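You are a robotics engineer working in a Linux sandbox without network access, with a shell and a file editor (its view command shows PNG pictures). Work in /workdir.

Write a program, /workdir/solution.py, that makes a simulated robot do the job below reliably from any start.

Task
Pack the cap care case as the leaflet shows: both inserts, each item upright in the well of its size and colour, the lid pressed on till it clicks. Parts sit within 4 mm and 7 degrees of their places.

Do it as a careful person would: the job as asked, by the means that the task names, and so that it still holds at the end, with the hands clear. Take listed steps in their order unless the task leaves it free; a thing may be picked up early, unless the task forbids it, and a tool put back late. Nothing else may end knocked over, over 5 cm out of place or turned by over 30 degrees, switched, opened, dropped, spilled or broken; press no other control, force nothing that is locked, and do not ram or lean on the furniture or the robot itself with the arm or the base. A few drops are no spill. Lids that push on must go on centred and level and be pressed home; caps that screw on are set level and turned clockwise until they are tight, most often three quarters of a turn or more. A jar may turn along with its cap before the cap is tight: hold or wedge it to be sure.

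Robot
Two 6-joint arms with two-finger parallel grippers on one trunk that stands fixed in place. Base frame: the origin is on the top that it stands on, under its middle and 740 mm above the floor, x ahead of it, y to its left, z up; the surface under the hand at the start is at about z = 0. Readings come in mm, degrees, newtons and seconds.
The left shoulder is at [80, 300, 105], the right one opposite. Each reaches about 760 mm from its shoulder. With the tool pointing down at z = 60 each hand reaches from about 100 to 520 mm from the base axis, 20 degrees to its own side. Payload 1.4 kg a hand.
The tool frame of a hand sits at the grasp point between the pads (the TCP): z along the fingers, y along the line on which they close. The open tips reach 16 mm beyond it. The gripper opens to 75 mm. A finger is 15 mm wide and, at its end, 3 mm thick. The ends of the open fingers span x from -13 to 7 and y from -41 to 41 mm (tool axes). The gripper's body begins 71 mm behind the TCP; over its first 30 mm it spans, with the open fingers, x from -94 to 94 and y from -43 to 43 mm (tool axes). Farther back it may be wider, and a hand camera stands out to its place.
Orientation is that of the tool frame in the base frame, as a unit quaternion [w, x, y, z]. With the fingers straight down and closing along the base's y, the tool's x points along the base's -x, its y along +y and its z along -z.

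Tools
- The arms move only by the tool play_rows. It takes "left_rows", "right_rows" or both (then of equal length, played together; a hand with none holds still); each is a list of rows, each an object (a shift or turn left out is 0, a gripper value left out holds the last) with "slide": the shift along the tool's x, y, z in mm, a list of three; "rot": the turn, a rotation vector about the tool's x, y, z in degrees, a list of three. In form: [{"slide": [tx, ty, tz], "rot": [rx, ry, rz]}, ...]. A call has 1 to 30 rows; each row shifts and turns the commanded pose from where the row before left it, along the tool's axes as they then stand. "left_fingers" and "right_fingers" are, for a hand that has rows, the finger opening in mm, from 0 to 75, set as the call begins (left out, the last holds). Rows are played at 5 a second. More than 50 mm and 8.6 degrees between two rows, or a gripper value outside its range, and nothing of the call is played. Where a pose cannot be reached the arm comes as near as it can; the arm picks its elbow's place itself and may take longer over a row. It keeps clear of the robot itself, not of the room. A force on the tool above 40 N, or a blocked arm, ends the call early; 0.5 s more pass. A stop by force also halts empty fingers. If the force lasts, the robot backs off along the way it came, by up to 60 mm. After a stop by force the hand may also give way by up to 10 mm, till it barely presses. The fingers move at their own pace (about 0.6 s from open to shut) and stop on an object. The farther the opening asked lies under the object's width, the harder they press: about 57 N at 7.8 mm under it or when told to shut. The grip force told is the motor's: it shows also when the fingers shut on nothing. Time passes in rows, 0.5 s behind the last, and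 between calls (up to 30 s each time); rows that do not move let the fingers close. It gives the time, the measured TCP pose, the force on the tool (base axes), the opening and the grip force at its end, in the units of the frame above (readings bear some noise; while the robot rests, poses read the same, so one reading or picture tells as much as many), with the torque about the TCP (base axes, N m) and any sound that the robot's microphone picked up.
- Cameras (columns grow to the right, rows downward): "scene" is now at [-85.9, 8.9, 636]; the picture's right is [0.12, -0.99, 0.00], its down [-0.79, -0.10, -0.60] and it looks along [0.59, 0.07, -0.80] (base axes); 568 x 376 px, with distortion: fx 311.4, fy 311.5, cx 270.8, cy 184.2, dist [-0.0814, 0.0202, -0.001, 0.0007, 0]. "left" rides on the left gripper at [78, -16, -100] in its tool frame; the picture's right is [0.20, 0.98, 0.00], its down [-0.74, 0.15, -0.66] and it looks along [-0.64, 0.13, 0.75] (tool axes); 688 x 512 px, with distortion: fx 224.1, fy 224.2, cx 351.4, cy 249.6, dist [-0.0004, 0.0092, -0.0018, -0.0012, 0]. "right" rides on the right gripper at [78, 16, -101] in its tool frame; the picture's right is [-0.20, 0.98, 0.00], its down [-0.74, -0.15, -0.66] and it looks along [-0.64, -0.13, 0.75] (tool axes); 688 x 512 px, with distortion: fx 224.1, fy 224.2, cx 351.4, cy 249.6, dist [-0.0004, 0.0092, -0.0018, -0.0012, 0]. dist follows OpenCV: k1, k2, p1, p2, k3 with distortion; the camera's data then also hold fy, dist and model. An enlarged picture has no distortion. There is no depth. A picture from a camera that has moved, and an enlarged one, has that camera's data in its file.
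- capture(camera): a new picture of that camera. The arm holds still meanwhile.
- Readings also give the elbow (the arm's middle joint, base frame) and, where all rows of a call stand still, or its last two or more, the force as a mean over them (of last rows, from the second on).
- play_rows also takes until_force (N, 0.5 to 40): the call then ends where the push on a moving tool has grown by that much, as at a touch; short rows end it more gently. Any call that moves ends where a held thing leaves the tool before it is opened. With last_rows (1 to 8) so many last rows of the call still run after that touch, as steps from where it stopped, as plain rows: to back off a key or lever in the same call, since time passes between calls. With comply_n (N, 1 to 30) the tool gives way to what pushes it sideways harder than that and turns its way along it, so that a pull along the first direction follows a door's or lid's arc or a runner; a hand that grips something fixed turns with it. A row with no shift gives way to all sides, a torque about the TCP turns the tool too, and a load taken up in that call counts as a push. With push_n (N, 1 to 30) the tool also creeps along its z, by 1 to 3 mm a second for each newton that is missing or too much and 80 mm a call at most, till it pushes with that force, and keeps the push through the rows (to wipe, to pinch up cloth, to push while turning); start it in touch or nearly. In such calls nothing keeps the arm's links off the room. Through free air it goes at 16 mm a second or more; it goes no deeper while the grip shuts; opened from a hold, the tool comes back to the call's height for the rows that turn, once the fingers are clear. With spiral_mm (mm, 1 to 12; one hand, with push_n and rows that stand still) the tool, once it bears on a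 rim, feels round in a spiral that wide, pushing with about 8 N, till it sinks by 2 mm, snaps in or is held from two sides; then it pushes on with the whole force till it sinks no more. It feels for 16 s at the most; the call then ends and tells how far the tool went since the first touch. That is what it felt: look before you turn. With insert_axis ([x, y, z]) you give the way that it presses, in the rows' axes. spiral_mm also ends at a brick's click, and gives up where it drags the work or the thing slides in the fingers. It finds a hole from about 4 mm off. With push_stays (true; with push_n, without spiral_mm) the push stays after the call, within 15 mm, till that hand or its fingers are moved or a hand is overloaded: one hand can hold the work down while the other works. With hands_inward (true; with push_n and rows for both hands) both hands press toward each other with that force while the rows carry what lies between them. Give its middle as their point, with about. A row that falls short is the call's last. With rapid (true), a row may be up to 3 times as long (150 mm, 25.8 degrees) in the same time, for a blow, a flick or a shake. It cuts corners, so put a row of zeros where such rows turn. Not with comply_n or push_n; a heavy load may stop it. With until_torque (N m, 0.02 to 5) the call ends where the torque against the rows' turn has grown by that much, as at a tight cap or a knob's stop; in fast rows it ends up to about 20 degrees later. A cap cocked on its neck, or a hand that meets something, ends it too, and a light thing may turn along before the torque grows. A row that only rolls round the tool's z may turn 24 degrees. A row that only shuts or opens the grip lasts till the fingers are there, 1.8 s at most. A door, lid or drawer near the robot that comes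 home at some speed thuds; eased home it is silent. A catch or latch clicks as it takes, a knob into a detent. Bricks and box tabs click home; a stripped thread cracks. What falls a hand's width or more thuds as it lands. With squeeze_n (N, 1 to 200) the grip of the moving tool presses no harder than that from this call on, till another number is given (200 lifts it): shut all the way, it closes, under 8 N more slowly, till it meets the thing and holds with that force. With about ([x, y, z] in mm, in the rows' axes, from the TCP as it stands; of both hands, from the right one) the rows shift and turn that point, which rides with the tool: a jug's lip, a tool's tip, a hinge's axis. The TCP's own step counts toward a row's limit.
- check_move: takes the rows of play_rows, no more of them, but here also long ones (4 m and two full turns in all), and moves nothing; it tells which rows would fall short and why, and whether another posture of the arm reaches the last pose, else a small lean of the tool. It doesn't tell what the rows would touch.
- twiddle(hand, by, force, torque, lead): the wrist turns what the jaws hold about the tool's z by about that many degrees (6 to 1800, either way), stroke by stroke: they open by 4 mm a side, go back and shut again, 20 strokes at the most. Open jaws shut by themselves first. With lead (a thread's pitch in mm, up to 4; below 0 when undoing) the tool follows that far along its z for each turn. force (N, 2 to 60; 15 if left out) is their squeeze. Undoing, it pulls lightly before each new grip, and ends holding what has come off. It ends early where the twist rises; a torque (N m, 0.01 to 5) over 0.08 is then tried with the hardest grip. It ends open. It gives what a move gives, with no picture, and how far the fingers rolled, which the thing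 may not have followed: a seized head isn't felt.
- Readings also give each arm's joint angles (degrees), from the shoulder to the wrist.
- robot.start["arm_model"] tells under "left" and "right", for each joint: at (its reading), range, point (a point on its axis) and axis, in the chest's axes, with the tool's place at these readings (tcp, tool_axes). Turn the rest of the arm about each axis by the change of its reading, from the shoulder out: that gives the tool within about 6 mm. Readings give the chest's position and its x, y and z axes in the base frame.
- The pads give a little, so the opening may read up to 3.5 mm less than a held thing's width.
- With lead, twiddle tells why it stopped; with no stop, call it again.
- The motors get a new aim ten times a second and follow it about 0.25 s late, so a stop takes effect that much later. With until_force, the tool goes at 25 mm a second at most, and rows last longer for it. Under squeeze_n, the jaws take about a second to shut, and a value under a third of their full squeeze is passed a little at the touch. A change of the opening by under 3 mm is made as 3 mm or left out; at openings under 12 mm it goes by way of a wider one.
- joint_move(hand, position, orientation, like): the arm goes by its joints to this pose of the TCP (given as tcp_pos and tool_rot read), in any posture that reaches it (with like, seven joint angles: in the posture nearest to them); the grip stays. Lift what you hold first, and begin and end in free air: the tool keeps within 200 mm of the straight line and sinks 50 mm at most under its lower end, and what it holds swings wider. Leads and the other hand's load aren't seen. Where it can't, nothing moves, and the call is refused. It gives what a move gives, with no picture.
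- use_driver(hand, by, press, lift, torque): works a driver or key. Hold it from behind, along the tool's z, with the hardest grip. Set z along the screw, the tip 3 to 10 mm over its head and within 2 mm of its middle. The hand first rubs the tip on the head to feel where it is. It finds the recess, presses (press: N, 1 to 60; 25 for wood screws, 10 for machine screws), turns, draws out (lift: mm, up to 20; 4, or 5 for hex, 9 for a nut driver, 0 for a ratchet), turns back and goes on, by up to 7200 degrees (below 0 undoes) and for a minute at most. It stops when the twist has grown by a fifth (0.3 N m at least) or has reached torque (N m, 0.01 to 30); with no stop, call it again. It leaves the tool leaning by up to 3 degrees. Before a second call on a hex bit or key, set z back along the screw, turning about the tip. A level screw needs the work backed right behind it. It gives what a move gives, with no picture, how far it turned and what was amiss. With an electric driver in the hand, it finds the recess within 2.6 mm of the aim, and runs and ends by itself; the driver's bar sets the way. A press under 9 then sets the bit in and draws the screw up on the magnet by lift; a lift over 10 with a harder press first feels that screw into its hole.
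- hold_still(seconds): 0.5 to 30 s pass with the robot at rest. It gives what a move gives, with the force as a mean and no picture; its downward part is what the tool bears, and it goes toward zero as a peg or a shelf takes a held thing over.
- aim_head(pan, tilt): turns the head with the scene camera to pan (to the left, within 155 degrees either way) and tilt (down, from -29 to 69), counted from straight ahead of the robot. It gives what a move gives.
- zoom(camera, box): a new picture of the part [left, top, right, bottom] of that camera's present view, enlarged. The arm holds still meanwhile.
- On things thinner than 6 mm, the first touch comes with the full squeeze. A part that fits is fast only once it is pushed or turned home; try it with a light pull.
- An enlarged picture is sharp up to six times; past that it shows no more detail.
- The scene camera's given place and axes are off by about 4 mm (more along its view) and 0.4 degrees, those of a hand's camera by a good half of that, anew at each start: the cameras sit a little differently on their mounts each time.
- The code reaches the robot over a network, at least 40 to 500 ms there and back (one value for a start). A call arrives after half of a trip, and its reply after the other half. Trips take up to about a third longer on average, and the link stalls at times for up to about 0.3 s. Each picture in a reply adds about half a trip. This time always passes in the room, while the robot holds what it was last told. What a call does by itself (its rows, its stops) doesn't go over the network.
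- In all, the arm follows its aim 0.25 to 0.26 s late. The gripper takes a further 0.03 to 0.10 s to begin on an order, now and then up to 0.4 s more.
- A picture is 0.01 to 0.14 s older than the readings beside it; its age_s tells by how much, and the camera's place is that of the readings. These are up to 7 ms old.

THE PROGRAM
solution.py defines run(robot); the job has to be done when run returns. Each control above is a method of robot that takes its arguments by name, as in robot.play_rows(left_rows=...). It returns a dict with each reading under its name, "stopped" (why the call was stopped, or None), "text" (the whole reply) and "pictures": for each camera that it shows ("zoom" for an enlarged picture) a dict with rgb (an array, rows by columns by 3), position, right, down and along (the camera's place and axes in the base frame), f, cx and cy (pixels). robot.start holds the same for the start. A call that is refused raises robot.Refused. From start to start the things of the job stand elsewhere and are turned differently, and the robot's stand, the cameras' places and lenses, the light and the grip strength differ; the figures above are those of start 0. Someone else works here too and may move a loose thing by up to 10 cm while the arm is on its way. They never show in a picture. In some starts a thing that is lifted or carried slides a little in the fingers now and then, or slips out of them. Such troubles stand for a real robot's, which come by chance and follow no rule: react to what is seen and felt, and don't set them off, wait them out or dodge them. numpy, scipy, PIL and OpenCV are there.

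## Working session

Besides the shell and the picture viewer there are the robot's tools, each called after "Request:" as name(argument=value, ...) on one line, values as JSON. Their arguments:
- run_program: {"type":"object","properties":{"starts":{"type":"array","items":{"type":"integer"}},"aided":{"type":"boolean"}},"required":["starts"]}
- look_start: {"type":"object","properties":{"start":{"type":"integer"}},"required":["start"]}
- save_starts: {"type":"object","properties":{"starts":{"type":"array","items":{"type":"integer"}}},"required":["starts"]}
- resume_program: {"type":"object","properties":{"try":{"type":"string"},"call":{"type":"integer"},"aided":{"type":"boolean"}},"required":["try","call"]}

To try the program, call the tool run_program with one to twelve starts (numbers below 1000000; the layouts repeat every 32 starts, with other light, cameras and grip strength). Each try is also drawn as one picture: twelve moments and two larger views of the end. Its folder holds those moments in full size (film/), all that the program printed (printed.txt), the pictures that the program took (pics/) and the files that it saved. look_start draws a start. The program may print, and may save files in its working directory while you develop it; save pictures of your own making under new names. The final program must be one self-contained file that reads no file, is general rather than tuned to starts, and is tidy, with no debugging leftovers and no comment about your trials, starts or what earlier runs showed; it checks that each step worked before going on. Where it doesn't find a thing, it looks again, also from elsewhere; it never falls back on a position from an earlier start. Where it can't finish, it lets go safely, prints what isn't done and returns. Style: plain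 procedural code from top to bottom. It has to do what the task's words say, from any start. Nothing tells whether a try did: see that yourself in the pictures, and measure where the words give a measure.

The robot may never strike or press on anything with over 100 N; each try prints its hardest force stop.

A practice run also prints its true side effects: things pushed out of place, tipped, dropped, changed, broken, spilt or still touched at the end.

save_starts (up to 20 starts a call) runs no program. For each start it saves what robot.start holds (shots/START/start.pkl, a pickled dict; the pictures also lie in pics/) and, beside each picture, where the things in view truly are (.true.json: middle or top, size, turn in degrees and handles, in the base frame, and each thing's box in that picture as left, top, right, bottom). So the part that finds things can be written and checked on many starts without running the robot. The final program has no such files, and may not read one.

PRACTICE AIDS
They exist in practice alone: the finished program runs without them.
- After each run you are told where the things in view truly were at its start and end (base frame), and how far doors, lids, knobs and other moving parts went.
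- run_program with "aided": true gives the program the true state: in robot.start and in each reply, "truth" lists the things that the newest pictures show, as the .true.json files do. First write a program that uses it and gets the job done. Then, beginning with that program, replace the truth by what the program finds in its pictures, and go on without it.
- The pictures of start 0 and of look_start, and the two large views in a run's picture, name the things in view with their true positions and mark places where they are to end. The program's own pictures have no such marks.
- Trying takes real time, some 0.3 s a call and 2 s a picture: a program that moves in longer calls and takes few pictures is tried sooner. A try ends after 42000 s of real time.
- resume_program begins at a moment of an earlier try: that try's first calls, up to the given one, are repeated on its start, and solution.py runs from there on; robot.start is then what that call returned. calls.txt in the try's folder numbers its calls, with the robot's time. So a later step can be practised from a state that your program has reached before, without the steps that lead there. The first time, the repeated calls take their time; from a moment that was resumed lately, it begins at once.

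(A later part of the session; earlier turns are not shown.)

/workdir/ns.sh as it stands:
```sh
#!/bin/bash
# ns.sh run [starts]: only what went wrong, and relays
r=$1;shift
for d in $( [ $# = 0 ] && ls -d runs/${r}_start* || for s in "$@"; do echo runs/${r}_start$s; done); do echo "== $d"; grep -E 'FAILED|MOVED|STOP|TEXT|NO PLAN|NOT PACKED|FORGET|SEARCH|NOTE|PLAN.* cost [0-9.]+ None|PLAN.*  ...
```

```bash
cd /workdir && awk -F'[][]' '$2>551' runs/044_start130/notes.txt | grep -E 'brush|take|put' | grep -v -E 'SEARCH|FORGET' | sed -E 's/\.0([],) ])/\1/g; s/ +/ /g; s/None//g; s/array//g' | cut -c1-150 | head -36; H=12 ./ns.sh 045 | cut -c1-150; echo; for s in 129 131 133; do grep -E 'DROP|SEARCH|NO PLAN|NOT PACKED|MOVED|STOP' runs/043_start$s/notes.txt | sed -E 's/\.0([],) ])/\1/g; s/ +/ /g; s/None//g; s/array//g' | cut -c1-110 | grep -v -E 'DROP|, 0\)$'; done
```

```text
[554] PLAN felt brush right tilt 16 lean 0 w 22 cost 3 green insert [ 51.5 -61.1 0. ] 0s ([459, -193, 23], 0, 40) [ 448.2 -192.6 0. ]
[558] check right felt brush 0.57/0.8 0.61/0.8 [ 23.5 1.5 3.6 -5.1 -43.4 6.2] cam 0.2
[560] check right felt brush 0.60/0.6 0.72/0.6 [ 5.6 -1.1 -2.5 -1.9 0.3 -7.5] cam 2.0
[560] PLAN felt brush right tilt -12 lean 0 w 46 cost 6.8 green insert [ 51.5 -61.1 0. ] 2s ([459, -193, 23], 0, 40) [ 477.6 -191.7 5.8]
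[565] check right felt brush 0.92/0.7 [ 0. -2.2 1.4 0.6 0.2 -0.5] cam 1.8
[568] check right felt brush 0.87/0.5 [-0.1 -0.6 0.8 0.2 0.1 -0.2] cam 1.6
[572] check right felt brush 0.80/0.7 0.82/0.7 0.86/0.7 [-3.2 0.8 2.5 0.6 0.5 -0.2] cam 0.2
[572] take 45.7 ([458, -193, 52], -1, 39) [ 1. -0.4 1.9 0.6 -0.4 -0. ]
[574] check right felt brush 0.82/0.7 [-0.3 0.2 0.6 0.2 0.1 -0.3] cam 0.0
[576] check right felt brush 0.82/0.7 [-0.1 0. 0.2 0. -0. -0. ] cam 0.0
[578] check right felt brush 0.85/0.7 [-0. 0. 0.1 -0. -0.1 -0.1] cam 0.0
[580] check right felt brush 0.85/0.7 [-0.1 0. 0.1 0. 0. -0. ] cam 0.0
[587] check right felt brush 0.88/0.6 [0.1 0.2 0. 0. 0. 1.1] cam 0.6
[587] put ([281, -210, 28], 89, 0) [ 280.8 -210.8 6.3]
[587] PACKED felt brush ([281, -210, 28], 89, 0)
[600] take 38.7 ([181, -332, 42], -30, 0) [-0.5 -0. 0.1 0.1 0. 0.2]
[610] put ([405, -163, 27], 58, 0) [ 404.4 -163. 6. ]
[621] take 16.2 ([187, 12, 40], 7, 0) [ 0.5 0.2 2.7 -0. -0.1 -0. ]
[633] put ([283, -159, 28], -92, 0) [ 282.3 -159.4 6.3]
[644] take 33.1  [ 0.2 -0.1 1.3 0.1 0.2 0.1]
[656] put  [ 403.4 -213.8 6.1]
[667] take 13 ([345, -417, 77], -93, 1) [ 1.2 -0.1 2.1 0. 0.5 -0.1]
[677] put ([413, -111, 46], -49, 0) [ 413.3 -111.7 6. ]
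[688] take 13 ([347, -373, 77], -93, 0) [ 0.3 0. 2.3 -0.3 0.6 0.3]
[700] put ([367, -109, 46], -50, 0) [ 367.4 -110.2 6.1]
[711] take 13 ([349, -328, 74], -93, 0) [ 0.3 -0.1 1.6 -0.1 0.5 -0.1]
[721] put ([323, -108, 46], -50, 0) [ 322.3 -108.9 6.3]
[732] take 13 ([352, -283, 76], -95, 0) [-0.4 -0.1 0.8 -0.1 0.2 0.1]
[742] put ([276, -107, 46], -52, 0) [ 276.2 -107.8 6.4]
[758] take 23.8  [-0. 2.2 -1.4 5.3 -0.4 -2.5]
[777] put  [345.5 -87. 19.1]
== runs/045_start132
[425] PLAN wash bottle left tilt -105 lean 0 w 30 cost 6.8  [189.4 233.6 15. ] 11s ([155, 305, 15], -154, 90) [173.4 269.5 15. ]
[450] PLAN wash bottle left tilt 50 lean 0 w 30 cost 5.6 grey insert [-42.1 -61.1 0. ] 1s ([173, 198, 15], -30, 90) [191.2 231.1 15. ]
[516] STOP stopped in row 7 (left hand): the held thing left the tool; the commanded pose is now the measured one
[516] TEXT heard: thud
[516] TRAVEL FAILED left [ 52.3 18. 88.9 67. 102.9 47.9] [ 75.9 17.8 74.3 73.5 100.4 24.5]
[516] FORGET felt brush ([112, -74, 11], 10, 90)
[516] PUT FAILED ([112, -74, 11], 10, 90) 
[519] SEARCH felt brush 0s ([112, -74, 11], 10, 90) (array([ 93.8, -73.9, 22. ]), 0)
[523] CHECK FAILED left felt brush 0.38/1 0.43/1 
[525] CHECK FAILED left felt brush 0.40/1 0.40/1 
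[525] FORGET felt brush ([112, -74, 11], 10, 90)
[525] TAKE FAILED 37.8 ([112, -74, 11], 10, 90) 

[281] SEARCH proofer bottle 9s ([379, 313, 15], -89, 90) (([378.5, 311.1, 15. ]), 90)
[382] MOVED sweatband tape [269, -167, 21] -50 -> [271, -170, 21] -49 tilt 0
[387] SEARCH stain soap 13s ([213, -160, 11], -29, 90) (([ 211.8, -160.3, 11. ]), 90)
[387] NO PLAN stain soap ([213, -160, 11], -29, 90) [ 192.7 -171.3 11. ]
[389] SEARCH stain soap 12s ([213, -160, 11], -29, 90) (([ 211.6, -160.1, 11. ]), 90)
[261] SEARCH rinse bottle 8s ([352, 65, 15], -69, 90) (([353.2, 64.2, 15. ]), 90)
[273] NO PLAN rinse bottle ([351, 66, 32], -69, 90) [313.9 51.7 34.6]
[273] NO PLAN rinse bottle ([351, 66, 32], -69, 90) [313.9 51.7 34.6]
[273] NO PLAN rinse bottle ([351, 66, 32], -69, 90) [313.9 51.7 34.6]
[273] NO PLAN rinse bottle ([351, 66, 32], -69, 90) [313.9 51.7 34.6]
[276] NOT PACKED rinse bottle ([349, 65, 15], -69, 90)
[279] SEARCH rinse bottle 7s ([349, 65, 15], -69, 90) (([350.2, 64.5, 15. ]), 90)
[609] SEARCH red fabric pen 4s ([233, -386, 7], -52, 90) (([ 232.9, -387.4, 7. ]), 90)
[235] SEARCH proofer bottle 7s ([192, 251, 15], -62, 90) (([192.7, 251. , 15. ]), 90)
[586] SEARCH felt brush 8s ([448, -142, 11], -83, 90) (([ 447.8, -142.9, 11. ]), 90)
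[620] NOT PACKED felt brush ([208, 539, 11], 61, 90)
[829] SEARCH purple fabric pen 5s ([393, -279, 7], -159, 90) (([ 392. , -279.1, 7. ]), 90)
```

```bash
cd /workdir && f(){ awk -F'[][]' -v a=$2 -v b=$3 '$2>=a && $2<=b' runs/$1/notes.txt | grep -E 'PLAN|SEARCH|FAILED|take|put |PACKED|NOTE' | sed -E 's/\.0([],) ])/\1/g; s/ +/ /g; s/None//g; s/array//g; s/\[0\. 0\. 0\. 0\. 0\. 0\.\] cam 0.0//' | cut -c1-150; echo; }; f 045_start132 525 640 | head -40; f 043_start133 580 760 | grep brush | head -40
```

```text
[525] CHECK FAILED left felt brush 0.40/1 0.40/1 
[525] TAKE FAILED 37.8 ([112, -74, 11], 10, 90) 
[528] SEARCH felt brush 0s ([112, -74, 11], 10, 90) (([ 93.9, -74. , 22. ]), 0)
[528] PLAN felt brush right tilt 8 lean 0 w 22 cost 1.4 green insert [ 51.5 -61.1 -0. ] 0s ([112, -74, 11], 10, 90) [ 93.9 -74. 0. ]
[534] TAKE FAILED 38.6 ([112, -74, 11], 10, 90) [ 1.3 -5.6 -32.1 -2.3 -15.8 1.8]
[534] NO PLAN felt brush ([112, -74, 11], 10, 90) [105.1 -89.7 -12.3]
[537] SEARCH felt brush 0s ([112, -74, 11], 10, 90) (([ 94.2, -73.9, 22. ]), 0)
[537] PLAN felt brush left tilt 8 lean 0 w 22 cost 1.3 green insert [ 51.5 -61.1 -0. ] 0s ([112, -74, 11], 10, 90) [ 94.2 -73.9 0. ]
[541] CHECK FAILED left felt brush 0.46/1 0.48/1 
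[543] CHECK FAILED left felt brush 0.34/1 0.45/1 
[543] TAKE FAILED 37.8 ([112, -74, 11], 10, 90) 
[546] SEARCH felt brush 9s ([112, -74, 11], 10, 90) (([112.3, -73.8, 11. ]), 90)
[546] PLAN felt brush left tilt -55 lean 0 w 46 cost 2.9  [221. 619.1 11. ] 7s ([112, -74, 11], 10, 90) [133.9 -69.9 11. ]
[558] take 45.6 ([112, -72, 27], -92, 90) [ 1.4 -0. 1.6 -0.1 0.3 0.1]
[563] CHECK FAILED scene felt brush - - 
[567] CHECK FAILED scene felt brush - - 
[571] put ([209, 602, 11], 60, 90) [219.9 620.9 11. ]
[571] PLAN felt brush left tilt -41 lean 0 w 46 cost 1.2  [210. 360. 0.] 2s ([209, 602, 11], 60, 90) [219.9 620.9 11. ]
[582] take 45.6 ([208, 601, 28], 71, 90) [ 0.9 0.2 2.1 -0.3 2.6 -0.3]
[594] put ([210, 360, 22], 120, 0) [210.2 359.7 0. ]
[594] PLAN felt brush left tilt -0 lean 0 w 22 cost 1.6 green insert [ 51.5 -61.1 0. ] 1s ([210, 360, 22], 120, 0) [210.2 359.7 0. ]
[605] take 21.4 ([210, 359, 42], 120, 0) [-0.7 0.3 1.5 -0.1 -0.6 0. ]
[621] put ([275, 14, 28], 91, 0) [274.1 13.5 6.3]
[621] PACKED felt brush ([275, 14, 28], 91, 0)
[621] PLAN sweatband tape left tilt 16 lean 0 w 40 cost 0.2 green insert [ 0.3 61.1 0. ] 0s ([483, 75, 21], -112, 0) [483.1 74.5 -0.1]
[626] CHECK FAILED scene lint refill 0.09/1 0.11/1 
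[626] TAKE FAILED 56.2 ([483, 75, 21], -112, 0) [ -6.6 -11.8 -44.7 0.3 1.2 -1.9]
[629] SEARCH lint refill 0s ([224, -187, 30], -101, 0) (([256. , -95.6, 30. ]), 0)
[629] PLAN sweatband tape left tilt 16 lean 0 w 40 cost 0.2 green insert [ 0.3 61.1 0. ] 1s ([483, 75, 21], -112, 0) [483.1 74.5 -0.1]
[640] take 38.6 ([481, 76, 38], -112, 1) [ 1.6 -0.1 2.8 0.1 0.7 0.2]

[586] SEARCH felt brush 8s ([448, -142, 11], -83, 90) (([ 447.8, -142.9, 11. ]), 90)
[586] PLAN felt brush left tilt -55 lean 0 w 46 cost 2.6  [281. 699.1 11. ] 4s ([448, -142, 11], -83, 90) [ 450.6 -164.7 11. ]
[604] CHECK FAILED scene felt brush - - 
[604] PLAN felt brush left held tilt -54 lean 0 w 46 cost 0  [221. 559.1 11. ] 3s ([274, 681, 26], 52, 89) [286.1 700.7 26.6]
[608] CHECK FAILED scene felt brush - - 
[612] CHECK FAILED scene felt brush - - 
[616] CHECK FAILED scene felt brush - - 
[620] NOT PACKED felt brush ([208, 539, 11], 61, 90)
[725] PLAN felt brush left tilt -48 lean 0 w 46 cost 1.4  [150. 480. 0.] 1s ([208, 539, 11], 61, 90) [219.9 558.8 11. ]
[741] CHECK FAILED scene felt brush - - 
[745] CHECK FAILED scene felt brush - - 
[749] CHECK FAILED scene felt brush - - 
[754] PLAN felt brush left tilt 8 lean 0 w 22 cost 1.4 green insert [ 51.5 -61.1 -0. ] 0s ([150, 474, 22], 151, 0) [151.3 478.3 0. ]
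```

```bash
cd /workdir && wc -l src/*.py && cat build.sh && cat src/90_run.py
```

```text
   104 src/10_base.py
   263 src/20_shapes.py
   122 src/30_arm.py
   213 src/40_vision.py
   310 src/45_belief.py
   204 src/50_find.py
   146 src/55_clear.py
    86 src/60_move.py
   236 src/65_plan.py
    71 src/70_survey.py
   273 src/80_handle.py
   152 src/90_run.py
  2180 total
#!/bin/bash
cd /workdir
cat src/[0-9]*.py > sol.py
if [ -n "$1" ]; then cat sol.py "$@" > solution.py; else cp sol.py solution.py; fi
python3 -c "import ast;ast.parse(open('/workdir/solution.py').read())"
# ---------------------------------------------------------------- the job

STEPS = [['balm jar', 'paste jar', 'wax jar'], ['proofer bottle', 'rinse bottle', 'wash bottle'],
         ['stain soap', 'felt brush', 'sweatband tape', 'suede eraser', 'lint refill'], PENS]


def in_place(job, name):
    parent, local = place_of(name)
    if job.parents.get(name) != parent:
        return False
    seen, period = inverse(where(job, parent) @ local) @ where(job, name), SHAPES[name]['period']
    return norm(seen[:3, 3]) < 3 and lean_of(seen) < 5 and (not period or abs(wrap(yaw_of(seen), period)) < 5)


def home_already(job, name, last):
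    """Whether the head sees a thing, last known near its place, in that place; if so, it is believed to be there."""
    parent, local = place_of(name)
    if last is None or name == parent or parent not in job.frames:
        return False
    frame = where(job, parent) @ local
    if norm(frame[:2, 3] - last[:2, 3]) > 40:
        return False
    believe(job, name, frame, doubt_of(frame, 0.7, 1), parent)
    fit = measure(job, close_look(job, 'scene', name), name)
    if fit and fit['share'] > 0.2 and fit['quality'] > SURE:
        return True
    del job.frames[name], job.parents[name]
    return False


def lookouts(job, name, last):
    """Views in which to seek a thing: near its last place, all round, with each arm out of the way, and from the hands."""
    if last is not None:
        yield [look(job, 'scene', carry(last, [SHAPES[name]['middle']])[0] * [1, 1, 0], 150 + SHAPES[name]['extent'])]
    yield sweep(job, (66, 22, -22, -66))
    for hand, side in HANDS.items():
        if travel(job, hand, ASIDE):
            yield sweep(job, (-85 * side, -55 * side, -20 * side))
    for hand, joints in itertools.product(HANDS, OVERLOOKS):
        if travel(job, hand, joints):
            yield [look_all(job, hand)]


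def search(job, name):
    """Find a thing that is not where it was believed to be, whether it stands or has fallen."""
    last, job.park = job.last_seen.pop(name, None), PARK
    park(job, *HANDS)
    if home_already(job, name, last):
        return True
    for views in lookouts(job, name, last):
        sights = find(job, views, name)
        if max([sight[0] for sight in sights], default=0) < CERTAIN:
            options = [option for view in views for option in rummage(job, view, name)]
            sights += [try_pose(job, view, name, frame, rest) for _, frame, view, rest in options]
        adopt(job, views[0]['camera'], name, sights, SURE)
        if name in job.frames:
            break
    if name == 'care case' and name in job.frames and last is not None and where(job, name)[:3, 0] @ last[:3, 0] < 0:
        turn_round(job, name)
    return name in job.frames


def let_go(job):
    """Set down what a hand still holds: in a free place if it can be, else straight below."""
    for name in [name for name in job.frames if job.parents[name] in HANDS]:
        for _ in range(3):
            leg = job.parents.get(name) in HANDS and plan(job, name, onward=False)
            if leg and not put(job, leg):
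                job.mishaps.append((leg.hand, leg.end))
        hand = job.parents.get(name)
        if hand in HANDS:
            height = carry(where(job, name), body_balls(name)[:, :3])[:, 2].min()
            glide(job, hand, lifted(true_tool(job, hand), -height), 4, until_force=10)
            work_fingers(job, hand, job.openings[hand] + GAPE)
            hand_over(job, name, None)
            glide(job, hand, backed_off(name, true_tool(job, hand)), 8)
            forget(job, name)


def pack(job, name):
    """Bring one thing to its place, whatever happens on the way; the hands end empty."""
    job.mishaps, doubted = [], False
    for _ in range(14):
        for lost, last in list(job.last_seen.items()):
            if search(job, lost) and lost == name and not differs(last, where(job, name), 15, 15):
                loosen(job, name, doubt_of(last, 8, 8, 4, 25 * (name in ITEMS)))  # the hand didn't see it so: it may lean
            else:
                job.mishaps = []
        if not all(needed in job.frames or search(job, needed) for needed in ('care case', place_of(name)[0], name)):
            break
        if in_place(job, name):
            job.packed.append(name)
            return True
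        held = job.parents[name] in HANDS
        if not held:
            job.park = ASIDE if where(job, name)[0, 3] < arm_base('left')[0] - 20 else PARK
        leg = plan(job, name)
        if leg is None:
            if held or doubted:
                break
            forget(job, name)
            doubted = True
        elif not held and not take(job, leg):
            job.mishaps += [(leg.hand, leg.start)] * (job.parents.get(name) != leg.hand)
        elif not put(job, leg):
            job.mishaps.append((leg.hand, leg.end))
    let_go(job)
    return False


def pack_step(job, names):
    """Pack the things of one step of the leaflet; one that fails gets another turn after the others."""
    for name in names * 2:
        if name not in job.packed:
            pack(job, name)
    return all(name in job.packed for name in names)


def inspect(job):
    """Look over the wells once more. An item that doesn't show there, but somewhere else, is packed anew."""
    park(job, *HANDS)
    patrol(job, close_look(job, 'scene', 'care case'), ITEMS)
    strays = [name for name in list(job.last_seen) if search(job, name) and not in_place(job, name)]
    job.packed = [name for name in job.packed if name not in strays]
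    return pack_step(job, strays)


def close_case(job):
    """Set the lid on and press it till it clicks; without a click it is sought afresh."""
    job.clicked = False
    for _ in range(3):
        if pack(job, 'case lid') and press_lid(job):
            return True
        if 'case lid' in job.frames:
            forget(job, 'case lid')
    return False


def run(robot):
    job, closed = new_job(robot), False
    try:
        if survey(job) or survey(job):
            inserts = sorted(BAYS, key=lambda name: -(where(job, 'care case') @ place_of(name)[1])[1, 3])
            closed = all(pack_step(job, names) for names in [inserts, *STEPS]) and inspect(job) and close_case(job)
    except robot.Refused as refusal:
        print('The robot refused a call:', refusal)
        let_go(job)
    park(job, *HANDS)
    if closed:
        print('The case is packed and its lid has clicked home.')
    else:
        print('Not done:', ', '.join([name for name in [*BAYS, *ITEMS] if name not in job.packed] + ['closing the lid']))
```

```bash
cd /workdir && cat src/70_survey.py
```

```text
# ---------------------------------------------------------------- the first look round

OVERLOOKS = np.array([[0.0, -22, 96, 86, 90, 0], [45, -22, 96, 86, 100, -40], [-5, -10, 90, 84, 85, 75]])


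def sweep(job, pans):
    """Views of the table from the head: for each pan, a far and a near one."""
    lens, views = job.lenses['scene'], []
    for pan in pans:
        job.robot.aim_head(pan=pan, tilt=58)
        views += [enlarge(job, 'scene', [lens['cx'], lens['cy'] + shift * lens['f']], 620 / lens['f']) for shift in (-0.22, 0.22)]
        if abs(pan) < 30:
            views.append(look_all(job, 'scene'))
    return views


def spot(job, views, names):
    """Find those of the named things whose place is not known; first the plain ones, as these may hide a part of the others."""
    for least, name in itertools.product((CERTAIN, SURE), names):
        if name not in job.frames and (name in ITEMS or least == SURE):
            pens = [where(job, pen)[:3, 3] for pen in PENS if pen in job.frames]
            near = np.mean(pens, 0) if name == 'black fabric pen' and pens else None
            chosen = [view for view in views if ('dist' in view) == (name == 'care case') or view['camera'] in HANDS]
            adopt(job, views[0]['camera'], name, find(job, chosen, name, near, 130), least - 0.08 * (name in LARGE))
    if 'pen rack' not in job.frames and all(pen in job.frames for pen in PENS):
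        places = np.array([where(job, pen)[:2, 3] for pen in PENS])
        along = np.linalg.svd(places - places.mean(0))[2][0]
        frame = standing(*places.mean(0), np.degrees(np.arctan2(along[1], along[0])))
        believe(job, 'pen rack', frame, doubt_of(frame, 5, 3))


def survey(job):
    """Park the arms, find everything, and learn how the cameras and the arms are off. False if the case isn't found."""
    for hand in HANDS:
        joints = job.joints[hand]
        follow(job, hand, [np.array([joints[0], -10, 72, 80, 90, joints[5]]), np.array([0, -25, 80, 70, 90, 0]), PARK])
    views = sweep(job, (66, 22, -22, -66))
    spot(job, views, LARGE)
    find_walls(job, views)
    spot(job, views, SMALL)
    for hand, side in HANDS.items():
        if any(name not in job.frames for name in LARGE + SMALL) and travel(job, hand, ASIDE):
            more = sweep(job, (-85 * side, -55 * side, -20 * side))
            spot(job, more, LARGE + SMALL)
            views += more
    park(job, *HANDS)
    for name in LARGE[:4]:
        if name in job.frames:
            views.append(look(job, 'scene', carry(where(job, name), [SHAPES[name]['middle']])[0], SHAPES[name]['extent']))
    for view in views:
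        if 'dist' not in view:
            observe(job, view, NEEDED + ['pen rack'])
    find_walls(job, views)
    job.bare = wood_map(job, views, table_grid(10))
    if 'care case' not in job.frames:
        return False
    votes = sum(label_side(job, view) for view in views)
    for hand in HANDS:
        known = False
        for joints in OVERLOOKS:
            if travel(job, hand, joints):
                view = look_all(job, hand)
                known |= bool(observe(job, view, NEEDED, 0.58))
                if known:
                    spot(job, [view], LARGE + SMALL)
                    votes += label_side(job, view)
    if votes < 0:
        turn_round(job, 'care case')
    return True
```

```bash
cd /workdir && cat src/10_base.py src/50_find.py src/80_handle.py
```

```text
"""Pack the cap care case: inserts, jars, bottles, rolls and blocks, pens, lid.

Lengths are in mm and angles in degrees; a pose is a 4x4 matrix in the base frame.
"""
import itertools
from types import SimpleNamespace

import cv2
import numpy as np
from scipy.sparse.csgraph import dijkstra
from scipy.spatial import ConvexHull
from scipy.spatial.transform import Rotation

# ---------------------------------------------------------------- poses


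def spin(axis, angle):
    """Rotation matrices about axis 0, 1 or 2; the angle may be an array."""
    angle = np.radians(angle)
    i, j = (axis + 1) % 3, (axis + 2) % 3
    rot = np.zeros(np.shape(angle) + (3, 3))
    rot[..., axis, axis] = 1
    rot[..., i, i] = rot[..., j, j] = np.cos(angle)
    rot[..., j, i] = np.sin(angle)
    rot[..., i, j] = -np.sin(angle)
    return rot


def pose(place=(0, 0, 0), rot=np.eye(3)):
    place, rot = np.asarray(place, float), np.asarray(rot, float)
    out = np.zeros(np.broadcast_shapes(place.shape[:-1], rot.shape[:-2]) + (4, 4))
    out[..., :3, :3] = rot
    out[..., :3, 3] = place
    out[..., 3, 3] = 1
    return out


def standing(x, y, yaw=0.0, z=0.0):
    return pose(np.stack(np.broadcast_arrays(x, y, z), -1), spin(2, yaw))


def inverse(frame):
    rot = np.swapaxes(frame[..., :3, :3], -1, -2)
    return pose(-(rot @ frame[..., :3, 3:])[..., 0], rot)


def carry(frame, points):
    """Points (n by 3) taken through one pose or through each of many."""
    return np.asarray(points, float) @ np.swapaxes(frame[..., :3, :3], -1, -2) + frame[..., None, :3, 3]


def nudge(step):
    """The pose of a shift and a rotation vector (six numbers)."""
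    step = np.asarray(step, float)
    rot = Rotation.from_rotvec(step[..., 3:].reshape(-1, 3), degrees=True).as_matrix()
    return pose(step[..., :3], rot.reshape(step.shape[:-1] + (3, 3)))


def step_of(frame):
    return np.concatenate([frame[..., :3, 3], Rotation.from_matrix(frame[..., :3, :3]).as_rotvec(degrees=True)], -1)


def adjoint(frame):
    """Turns a small step in the frame's own axes into the same step in the outer axes."""
    rot = frame[:3, :3]
    out = np.zeros((6, 6))
    out[:3, :3] = out[3:, 3:] = rot
    out[:3, 3:] = np.radians(np.cross(frame[:3, 3], rot.T).T)
    return out


def lifted(frame, height):
    return pose([0, 0, height]) @ frame


def yaw_of(frame):
    return np.degrees(np.arctan2(frame[..., 1, 0], frame[..., 0, 0]))


def lean_of(frame):
    return np.degrees(np.arccos(np.clip(frame[..., 2, 2], -1, 1)))


def wrap(angle, period=360.0):
    return (angle + period / 2) % period - period / 2


def norm(vector):
    return np.linalg.norm(vector, axis=-1)


def unit(vector):
    return vector / np.maximum(norm(vector), 1e-9)[..., None]


def box_planes(low, high):
    return np.c_[np.vstack([np.eye(3), -np.eye(3)]), np.r_[high, np.negative(low)]]


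def moved_planes(frame, planes):
    normals = planes[:, :3] @ frame[:3, :3].T
    return np.c_[normals, planes[:, 3] + normals @ frame[:3, 3]]


# ---------------------------------------------------------------- finding things

PENS = [name for name in ITEMS if ITEMS[name][6] == 'pen']
LARGE = ['care case', 'case lid', 'grey insert', 'green insert', 'leaflet']
SMALL = sorted(ITEMS, key=lambda name: name == 'black fabric pen')
NEEDED = SMALL + LARGE[:4]
IN_RACK = lifted(np.eye(4), 4.0)
SURE, CERTAIN = 0.52, 0.7


def tones_at(job, view, points, blur=1.4):
    """The tones that a view shows at points of the base frame, and whether they lie in it."""
    places, inside = shown(job, view, points)
    return probe(blurred(view, blur), places), inside


def taken(job, name, points, margin=5):
    """Whether points of the table lie under some other thing."""
    out = np.zeros(len(points), bool)
    for other in set(job.frames) - {name, 'pen rack'}:
        shape, frame = SHAPES[other], where(job, other)
        local = np.abs(carry(inverse(frame), points) - shape['middle'])
        out |= (local < np.array([shape['a'], shape['b'] or shape['a'], shape['height'] / 2 + 8]) + margin).all(1)
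    return out


def colour_score(job, view, name, poses, step):
    """How well a view shows a thing's colours at each of these poses, and other colours round its top."""
    shape = SHAPES[name]
    height, a, b, colour = shape['patch']
    spots = shape['spots'][::1 + len(shape['spots']) // 45]
    tones, inside = tones_at(job, view, carry(poses, spots[:, :3]))
    eye = carry(inverse(poses), [camera_of(job, view)[0][:3, 3]])
    facing = inside & ((unit(eye - spots[:, :3]) * spots[:, 3:6]).sum(-1) > 0.3)
    score = (likeness(tones, spots[:, 6:], spots[:, 5]) * facing).sum(1) / (facing.sum(1) + 2)
    for grow, sign in ((-1, 0.5), (1.5, -0.7)):
        points = contour(a + grow * step, b and b + grow * step, (a + b) / 5)[0] + height * UP
        tones, inside = tones_at(job, view, carry(poses, points))
        score += sign * (likeness(tones, COLOURS[colour]) * inside).sum(1) / (inside.sum(1) + 2)
    return score


def prospects(job, view, name, rest, centre, radius):
    """The likeliest poses, with their scores, of a thing that rests so: one for each blob of its colour."""
    shape = SHAPES[name]
    height, a, b, colour = shape['patch']
    size, level = min(a, b or a), (height + rest[2, 3]) * UP
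    step = float(np.clip(size / 5, 3, 7))
    grid = table_grid(step, centre, radius)
    tones, inside = tones_at(job, view, grid + level)
    like = likeness(tones, COLOURS[colour]) * inside
    blob = cv2.GaussianBlur(like, (0, 0), 0.45 * size / step) - 0.7 * cv2.GaussianBlur(like, (0, 0), 1.6 * max(a, b) / step)
    cells = grid.reshape(-1, 3)[np.argsort(-blob.ravel())[:min(4000, (blob > 0.05).sum())]]
    solids = view['arms'] + job.walls + solids_of(job, set(job.frames) - {name, 'case lid'})
    cells = cells[~hidden(cells + level, camera_of(job, view)[0][:3, 3], solids, 3) & ~taken(job, name, cells)]
    yaws = np.arange(-12, 13, 4) if name == 'leaflet' else np.arange(0, shape['period'] or 1, np.clip(500 / max(a, b), 6, 20))
    found = []
    while len(cells) and len(found) < (3 if name in BAYS else 10):
        distance = norm(cells - cells[0])
        near = cells[distance < 5.5 * step]
        poses = (standing(near[:, :1], near[:, 1:2], yaws) @ rest).reshape(-1, 4, 4)
        score = colour_score(job, view, name, poses, step)
        found.append((score.max(), poses[np.argmax(score)], view, rest))
        cells = cells[distance >= max(5.5 * step, size)]
    return found


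def rests_of(name):
    """The ways in which a thing may rest with its middle over the origin: upright first, then on its sides."""
    shape = SHAPES[name]
    sides = [(spin(1, 90), shape['a'])] * (name in ITEMS) + [(spin(0, 90), shape['b'])] * (name in ITEMS and shape['b'] > 0)
    return [np.eye(4)] + [pose(half * UP, turn) @ pose(-shape['middle']) for turn, half in sides]


def rummage(job, view, name):
    """The likeliest poses, with their scores, of a thing that may have fallen: on the table, or askew on something."""
    shape, camera = SHAPES[name], camera_of(job, view)[0]
    rows, columns = view['rgb'].shape[:2]
    sight = camera[:3, :3] @ [columns / 2 - view['cx'], rows / 2 - view['cy'], view['f']]
    pixel = -camera[2, 3] / sight[2]
    back, centre = inverse(camera), camera[:3, 3] + pixel * sight
    cells = table_grid(4 * pixel, centre, 250).reshape(-1, 3)
    cells = cells[shown(job, view, cells)[1]]
    raised = taken(job, name, cells, 5 + shape['a'] * (name not in ITEMS))
    found = []
    for rest, level in itertools.product(rests_of(name), (0, CASE_FLOOR + INSERT_TOP)):
        places = cells[raised if level else ~taken(job, name, cells, 0)] + level * UP
        period = shape['period'] if lean_of(rest) < 45 else 360
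        for yaw in np.arange(0, period or 1, np.clip(500 / shape['extent'], 6, 15)) if len(places) else ():
            turned = standing(0, 0, yaw) @ rest
            marks = features(view, shape, back @ pose(centre + level * UP) @ turned, ())
            if len(marks['points']) >= 12:
                score = match(view, marks, back @ pose(places) @ turned, 2.0)
                found.append((score.max(), pose(places[np.argmax(score)]) @ turned, view, None if level else rest))
    found.sort(key=lambda option: -option[0])
    return [option for option in found if option[3] is not None][:20] + [option for option in found if option[3] is None][:10]


def try_pose(job, view, name, guess, rest):
    """A sighting of a thing near a guess, as (quality, pose, rest); without a rest it may lie anyhow."""
    shape, camera = SHAPES[name], camera_of(job, view)[0]
    turn = 4 if shape['extent'] > 60 else 10 * bool(shape['period'] or lean_of(guess) > 45)
    believe(job, name, guess, doubt_of(guess, 2 + shape['extent'] / 25, turn, *((6, 10) if rest is None else ())))
    fit = measure(job, view, name)
    del job.frames[name], job.parents[name]
    if not fit:
        return 0.0, guess, rest
    frame = camera @ fit['seen']
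    if rest is not None:
        foot = frame @ inverse(rest)
        sight = foot[:3, 3] - camera[:3, 3]
        x, y, _ = foot[:3, 3] - sight * foot[2, 3] / min(sight[2], -1)
        frame = standing(x, y, yaw_of(foot)) @ rest
    return fit['quality'] * min(1, 0.4 + fit['share']) - 0.06 * (rest is None), frame, rest


def find(job, views, name, centre=None, radius=None):
    """The sightings of a thing that stands upright, best first."""
    rest, found = IN_RACK if name in PENS else np.eye(4), []
    options = [option for view in views for option in prospects(job, view, name, rest, centre, radius)]
    for _, frame, view, _ in sorted(options, key=lambda option: -option[0])[:8]:
        found += [try_pose(job, view, name, frame @ standing(0, 0, turn), rest) for turn in (0, 180)[:1 + (name in BAYS)]]
        if max(sight[0] for sight in found) > CERTAIN:
            break
    return sorted(found, key=lambda sight: -sight[0])


def adopt(job, camera, name, sights, least):
    """Believe the best of a camera's sightings if it is good enough; the camera looks closely at doubtful ones."""
    shape, places, closer = SHAPES[name], [], []
    sights = sorted(sights, key=lambda sight: -sight[0])
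    if name in ITEMS and least < CERTAIN and sights and sights[0][0] < CERTAIN:
        for quality, frame, rest in sights:
            middle = carry(frame, [shape['middle']])[0]
            if quality > 0.3 and len(places) < 3 and all(norm(middle - place) > 25 for place in places):
                places.append(middle)
                view = look(job, camera, middle, shape['extent'] + 45)
                near = [sight for sight in sights if norm(carry(sight[1], [shape['middle']])[0] - middle) < 25][:6]
                again = max([try_pose(job, view, name, *sight[1:]) for sight in near], key=lambda sight: sight[0])
                closer.append(again if again[0] else (quality, frame, rest))
    quality, frame, rest = max(closer or sights, key=lambda sight: sight[0], default=(0, None, None))
    if quality > least:
        believe(job, name, frame, doubt_of(frame, 5, 3, *((6, 5) if rest is None else ())))


def wood_map(job, views, grid):
    """For points of the table: above zero where the views show wood, below where they show something else."""
    points = grid.reshape(-1, 3)
    score, count = np.zeros(len(points)), np.zeros(len(points))
    for view in views:
        places, bare = bare_points(job, view, points)
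        tones = probe(blurred(view, 1.4), places[bare])
        warmth = tones[:, 0] - tones[:, 2]
        score[bare] += np.clip(np.minimum(warmth - 0.39, 0.17 - np.abs(tones[:, 0] - tones[:, 1] - 0.38 * warmth)) / 0.08, -1, 1)
        count[bare] += 1
    return (score / np.maximum(count, 1)).reshape(grid.shape[:-1])


def find_walls(job, views):
    """The walls stand where the table's wood ends, ahead and to either side."""
    job.walls, grid = [], table_grid(5, np.zeros(3), 1000)[200:]
    score, xs, ys = wood_map(job, views, grid), grid[:, 0, 0], grid[0, :, 1]
    score[taken(job, None, grid.reshape(-1, 3), -5).reshape(score.shape)] = 1
    across = score[xs < 600].sum(0)
    right, left = ys[::-1][np.argmax(np.cumsum(across[::-1]))], ys[np.argmax(np.cumsum(across))]
    back = xs[np.argmax(np.cumsum(score[:, (ys > right) & (ys < left)].sum(1)))]
    for name in set(job.frames) - {'leaflet', 'pen rack'}:
        x, y, _ = carry(where(job, name), body_balls(name)[:, :3]).T
        back, right, left = max(back, x.max() + 6), min(right, y.min() - 6), max(left, y.max() + 6)
    job.walls = [box_planes((back, -1500, -50), (1500, 1500, 1000)), box_planes((-500, -1500, -50), (1500, right, 1000)),
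                 box_planes((-500, left, -50), (1500, 1500, 1000))]


def label_side(job, view):
    """A view's vote on whether the case's label is at the side taken for its front; the better it shows a side, the louder."""
    frame, eye = where(job, 'care case'), camera_of(job, view)[0][:3, 3]
    side = -np.sign(carry(inverse(frame), [eye])[0, 1])
    xs = np.r_[np.linspace(-48, 48, 25), np.linspace(-140, -70, 12), np.linspace(70, 140, 12)]
    points = carry(frame, [(x, -side * 99.5, z) for z in (6, 9, 12) for x in xs])
    places, inside = shown(job, view, points)
    inside &= ~hidden(points, eye, solids_of(job, job.frames) + view['arms'], 0)
    light, label = probe(blurred(view, 0.8), places)[:, 0], np.abs(np.tile(xs, 3)) < 60
    if min((inside & label).sum(), (inside & ~label).sum()) < 20:
        return 0.0
    along, up = unit(places[24] - places[0]), places[2 * len(xs) + 12] - places[12]
    contrast = np.percentile(light[inside & label], 75) - np.percentile(light[inside & ~label], 75)
    return side * (along[0] * up[1] - along[1] * up[0]) ** 2 * np.clip(contrast - 0.25, -0.25, 0.25)


def observe(job, view, names, least=0.5):
    """Refine what is believed of these things from a view; gives those that it confirmed."""
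    confirmed = []
    for name in names:
        fit = measure(job, view, name) if in_sight(job, view, name) else None
        if fit and fit['quality'] > least and fit['share'] > 0.3:
            learn(job, view, name, fit, doubt_of(where(job, name), 2, 2), name)
            confirmed.append(name)
    return confirmed


def in_sight(job, view, name):
    return name in job.frames and shown(job, view, carry(where(job, name), [SHAPES[name]['middle']]))[1][0]


# ---------------------------------------------------------------- picking up and putting down

SQUEEZE, UNSURE = 25.0, 3.0
SLIP = np.diag([3, 3, 3, 4, 4, 4]) ** 2
GIVE = np.diag([3, 3, 3, 0.5, 0.5, 0.5]) ** 2


def work_fingers(job, hand, opening, **options):
    return play(job, hand, [job.aims[hand]], fingers=opening, **options)


def close_look(job, camera, name):
    shape = SHAPES[name]
    return look(job, camera, carry(where(job, name), [shape['middle']])[0], shape['extent'] + 15)


def grade(fit):
    return fit['support'] if fit and fit['share'] > 0.12 else 0.0


def check(job, view, name, *chances, culprit=None):
    """Refine what is believed of a thing, which may have been displaced by one of the chances; false if it isn't seen.

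    The case gets the benefit of the doubt, as the edges of its dark rim fade in shadow.
    """
    best, loose, expected = measure(job, view, name, rounds=4), chances[0], sighting(job, view, name)[0]
    merit, benefit = grade(best), 0.12 * (name == 'care case')
    for rank, chance in enumerate(chances, 1):
        fit = measure(job, view, name, chance, 10) if merit + benefit < 0.82 else None
        toll = 0.04 * rank + benefit + 0.006 * norm(fit['seen'][:3, 3] - expected[:3, 3]) if fit else 1.0
        if grade(fit) - toll > merit:
            best, loose, merit = fit, chance, grade(fit) - toll
    if grade(best) + benefit / 2 < 0.55:
        return False
    learn(job, view, name, best, loose, culprit or name)
    return True


def forget(job, name):
    """A thing is not where it was believed to be."""
    job.last_seen[name] = where(job, name)
    del job.frames[name], job.parents[name]


def differs(first, second, shift, turn):
    step = step_of(inverse(first) @ second)
    return norm(step[:3]) > shift or norm(step[3:]) > turn


def grip_on(job, leg):
    return inverse(where(job, leg.name)) @ true_tool(job, leg.hand)


def in_fingers(job, leg, doubt):
    """The covariance, in a held thing's axes, of shifts along and turns about the tool's axes."""
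    change = adjoint(grip_on(job, leg))
    return change @ np.diag(np.square(doubt)) @ change.T


def slip_of(job, leg):
    """How a thing may slide between the pads; one that hangs by its handle may also swing."""
    lean = abs(grip_on(job, leg)[2, 1])
    return in_fingers(job, leg, [2.5, 0.3, 2.5, 0.4, 2.5, 0.3] if leg.name in ITEMS else [2.5, 1, 2.5, 2 + 12 * lean, 4, 2])


def without_edges(job, view, name):
    """A view with a thing's edges blanked out, lest they be taken for those of a thing in front of it."""
    fit, free = measure(job, view, name), view['free'].copy()
    if grade(fit) > 0.55:
        marks = features(view, SHAPES[name], fit['seen'], blockers_of(job, view, name, fit['seen']))
        along = 2.2 * view['f'] / fit['seen'][2, 3] * marks['normals'][:, ::-1] * [1, -1]
        cv2.polylines(free, np.int32(marks['places'][:, None] + along[:, None] * [[-1], [1]] + 0.5), False, 0, 4)
    return {**view, 'free': free}


def check_held(job, view, leg):
    """Check a thing in the fingers; if an item has slid, then most likely straight down."""
    slip = likely = slip_of(job, leg)
    if leg.name in ITEMS:
        likely = in_fingers(job, leg, [0.5, 0.2, 0.5, 0.3, 0.8, 0.3]) + doubt_of(where(job, leg.name), 0, 0, 4, 0)
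        view = without_edges(job, view, leg.parent) if leg.parent in job.frames else view
    return check(job, view, leg.name, likely, 7 * slip)


def holds(job, leg):
    """Whether the fingers still have the thing between them."""
    if 4 < job.openings[leg.hand] < leg.width + 8:
        return True
    forget(job, leg.name)
    return False


def centre_on(job, hand, name):
    """The fingers hold a thing in their middle, and a light one square to their pads."""
    slots = np.r_[np.arange(STATES)[SLOTS[hand]][22:], np.arange(STATES)[SLOTS[name]]]
    trials = job.errors[slots] + 0.01 * np.eye(13, 12, -1)
    held = job.mounts[hand] @ nudge(trials[:, :6]) @ job.frames[name] @ nudge(trials[:, 6:])
    along_pads = np.argsort(np.abs(held[0, 1, :3]))[:2] if SHAPES[name]['b'] else [2]
    offsets = np.c_[carry(held, [inverse(held[0])[2, 3] * UP])[:, 0, 1], np.degrees(held[:, 1, along_pads])]
    offsets = offsets[:, :3 if name in ITEMS else 1]
    slope = np.zeros((offsets.shape[1], STATES))
    slope[:, slots] = (offsets[1:] - offsets[0]).T / 0.01
    insist(job, slope, -offsets[0], np.full(len(slope), 0.45))


def doubt_at(job, hand, joints, name):
    """How many mm a hand may be off from a thing when it comes to these joint angles."""
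    there = SimpleNamespace(**{**vars(job), 'joints': {hand: joints}})
    slope = sighting(there, {'camera': hand}, name)[1][:3]
    return np.trace(slope @ job.cov @ slope.T) ** 0.5


def patrol(job, view, names):
    """Forget any of the named things that a view, and then a closer one, fails to show where it should be."""
    for name in names:
        fit = measure(job, view, name) if in_sight(job, view, name) else None
        if fit and fit['share'] > 0.5 and fit['quality'] < 0.4 and job.alarms.count(name) < 2:
            if not check(job, close_look(job, 'scene', name), name, doubt_of(where(job, name), 2, 2)):
                job.alarms.append(name)
                forget(job, name)


def undisturbed(job, name):
    """Whether the loose things between a thing and the case still stand where they stood."""
    loose = [other for other in NEEDED if other in job.frames and not job.parents[other] and other not in (name, *job.parents.values())]
    patrol(job, look(job, 'scene', 0.7 * where(job, name)[:3, 3] + 0.3 * where(job, 'care case')[:3, 3], 300), loose)
    return not job.last_seen


def take(job, leg):
    """Pick a thing up; false if that didn't go as planned."""
    hand, name = leg.hand, leg.name
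    frame, opening = where(job, name), leg.width + leg.gape

    def tool_for(share):
        return backed_off(name, where(job, name) @ leg.grip, share)

    def still_there():
        if not check(job, close_look(job, hand, name), name, doubt_of(frame, 5, 5)):
            forget(job, name)
        return name in job.frames and not differs(frame, where(job, name), 7, 8)

    if not (travel(job, hand, joints_for(job, hand, tool_for(1)), 22, fingers=opening) and undisturbed(job, name)):
        return False
    if doubt_at(job, hand, joints_for(job, hand, tool_for(1)), name) > UNSURE:
        check(job, close_look(job, hand, name), name, doubt_of(frame, 2, 2))
    if not (travel(job, hand, joints_for(job, hand, tool_for(1)), fingers=opening) and still_there()):
        return False
    for _ in range(2):
        if differs(tool_for(1), true_tool(job, hand), leg.gape / 5, 3):
            glide(job, hand, tool_for(1), 5)
    if not (glide(job, hand, tool_for(0.45), 6) and still_there()):
        return False
    tool = lifted(tool_for(0), -6 * abs(leg.grip[2, 1]) - 1.5 * (lean_of(frame) > 60))
    for tolerance in (3.5, 4.5, 6):
        if differs(tool, true_tool(job, hand), tolerance, 3):
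            glide(job, hand, tool, 6)
    if differs(tool, true_tool(job, hand), 8, 5) or not (work_fingers(job, hand, 0, squeeze_n=200 if name in LARGE else SQUEEZE) and holds(job, leg)):
        work_fingers(job, hand, opening)
        glide(job, hand, backed_off(name, true_tool(job, hand)), 8)
        return False
    tool = true_tool(job, hand)
    loosen(job, name, in_fingers(job, leg, [1.2, 2.5, 0.8, 2, 1, 2.5]))
    hand_over(job, name, hand)
    centre_on(job, hand, name)
    glide(job, hand, [lifted(tool, leg.lift - 10), aloft(job, hand, name, tool, grip_on(job, leg), leg.lift)], 6)
    return holds(job, leg) and check_held(job, close_look(job, hand, name), leg) and not differs(leg.grip, grip_on(job, leg), 5, 6)


def put(job, leg):
    """Carry the held thing to the end of its leg and let it go there; false if that didn't go as planned."""
    hand, name, shape = leg.hand, leg.name, SHAPES[leg.name]
    rim = {'care case': CASE_TOP - leg.target[2, 3], None: 3}.get(leg.parent, INSERT_TOP)

    def target():
        return where(job, leg.parent) @ leg.target

    def tool_for(height):
        return lifted(target(), height) @ grip_on(job, leg)

    def miss():
        return step_of(pose(-target()[:3, 3]) @ where(job, name) @ pose(rot=target()[:3, :3].T))

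    def aim(both):
        """See the thing and what it is to go into from the hand, and from the head too if need be."""
        unseen = {name, leg.parent} - {None}
        for camera in (hand, 'scene'):
            if camera == hand or unseen or both:
                view = look(job, camera, (target()[:3, 3] + where(job, name)[:3, 3]) / 2 + 25 * UP, shape['extent'] + 35)
                if not holds(job, leg):
                    return False
                if name not in unseen and name != 'case lid':
                    check(job, view, name, GIVE, culprit=hand)
                if name in unseen and check_held(job, view, leg):
                    unseen.discard(name)
                if leg.parent and check(job, view, leg.parent, doubt_of(where(job, leg.parent), 3, 1.5)):
                    unseen.discard(leg.parent)
        if leg.parent in unseen and leg.parent not in job.parents.values():
            forget(job, leg.parent)
        return not unseen and not differs(grip, grip_on(job, leg), 5, 6)

    def sink(height):
        """Lower the thing to this height over its place; false if something bears it or turns it aside."""
        for _ in range(2):
            glide(job, hand, tool_for(height), 2.5)
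            if miss()[2] < height + 2.7:
                return norm(miss()[:2]) < 4
        return False

    grip, wary = grip_on(job, leg), name in BAYS or not leg.parent
    for berth in (22, 0):
        above = joints_for(job, hand, aloft(job, hand, name, tool_for(0), grip_on(job, leg), leg.rise))
        if not berth or name == 'case lid' or doubt_at(job, hand, above, leg.parent or 'care case') > UNSURE:
            arrived = travel(job, hand, above, berth)
            if not (holds(job, leg) and arrived and aim(wary)):
                return False
    glide(job, hand, tool_for(rim + 5), 4)
    for attempt in range(4):
        for count, tolerance in enumerate(np.linspace(0.8, 1.3, 5) if leg.parent else [4]):
            if not aim(name in BAYS or count == 0 and (wary or attempt > 0)):
                glide(job, hand, lifted(true_tool(job, hand), 15), 5)
                return False
            if norm(miss()[:2]) + np.radians(abs(miss()[5])) * shape['b'] / 2 < tolerance and miss()[2] > rim:
                break
            glide(job, hand, [tool_for(rim + 10), tool_for(rim + 5)], 3)
        if norm(miss()[:2]) > (4 if leg.parent else 10):
            return False
        if not leg.parent or sink(rim - 6) and sink(rim - 11):
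            for _ in range(2):
                if miss()[2] > 1.5:
                    glide(job, hand, tool_for(-1.5), 3, until_force=15)
            if miss()[2] < (4 + attempt if leg.parent == 'care case' else 8):
                break
        glide(job, hand, [tool_for(rim + 15), tool_for(rim + 7)], 3)
        loosen(job, name, slip_of(job, leg) / 2)
    else:
        return False
    believe(job, name, target(), doubt_of(target(), *((0.7, 1) if leg.parent else (3, 2))), leg.parent)
    work_fingers(job, hand, leg.width + (RELEASE if leg.parent else GAPE))
    glide(job, hand, backed_off(name, true_tool(job, hand)), 8)
    if not check(job, close_look(job, hand, name), name, SLIP):
        forget(job, name)
        return False
    return True


def press_lid(job):
    """Press on the middle of the lid's handle with shut fingers, harder step by step; true if it clicked."""
    hand = min(HANDS, key=lambda hand: abs(norm(where(job, 'case lid')[:2, 3] - arm_base(hand)[:2]) - 300))

    def tool_for(height):
        top = carry(where(job, 'case lid'), [SHAPES['case lid']['height'] * UP])[0]
        toward = top - arm_base(hand)
        turn = grip_turn(np.degrees(np.arctan2(toward[1], toward[0])), 11)
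        return pose(top + height * UP - turn @ [7, 0, 16], turn)

    if not (travel(job, hand, joints_for(job, hand, tool_for(25))) and work_fingers(job, hand, 0, squeeze_n=200)):
        return False
    if not check(job, close_look(job, hand, 'case lid'), 'case lid', doubt_of(where(job, 'case lid'), 2, 1)):
        return False
    glide(job, hand, [tool_for(12), tool_for(-2)], 3)
    since_click = 0
    for _ in range(25):
        pressed = play(job, hand, [lifted(job.aims[hand], -depth) for depth in (2.5, 5, 5, 5)])
        since_click += job.clicked
        if not pressed or since_click > 2 or job.clicked and job.reply[hand + '_ft_force'][2] > 32:
            break
    for _ in range(12):
        if true_tool(job, hand)[2, 3] < tool_for(12)[2, 3]:
            play(job, hand, [lifted(job.aims[hand], height) for height in (7, 14, 20)])
    return job.clicked
```

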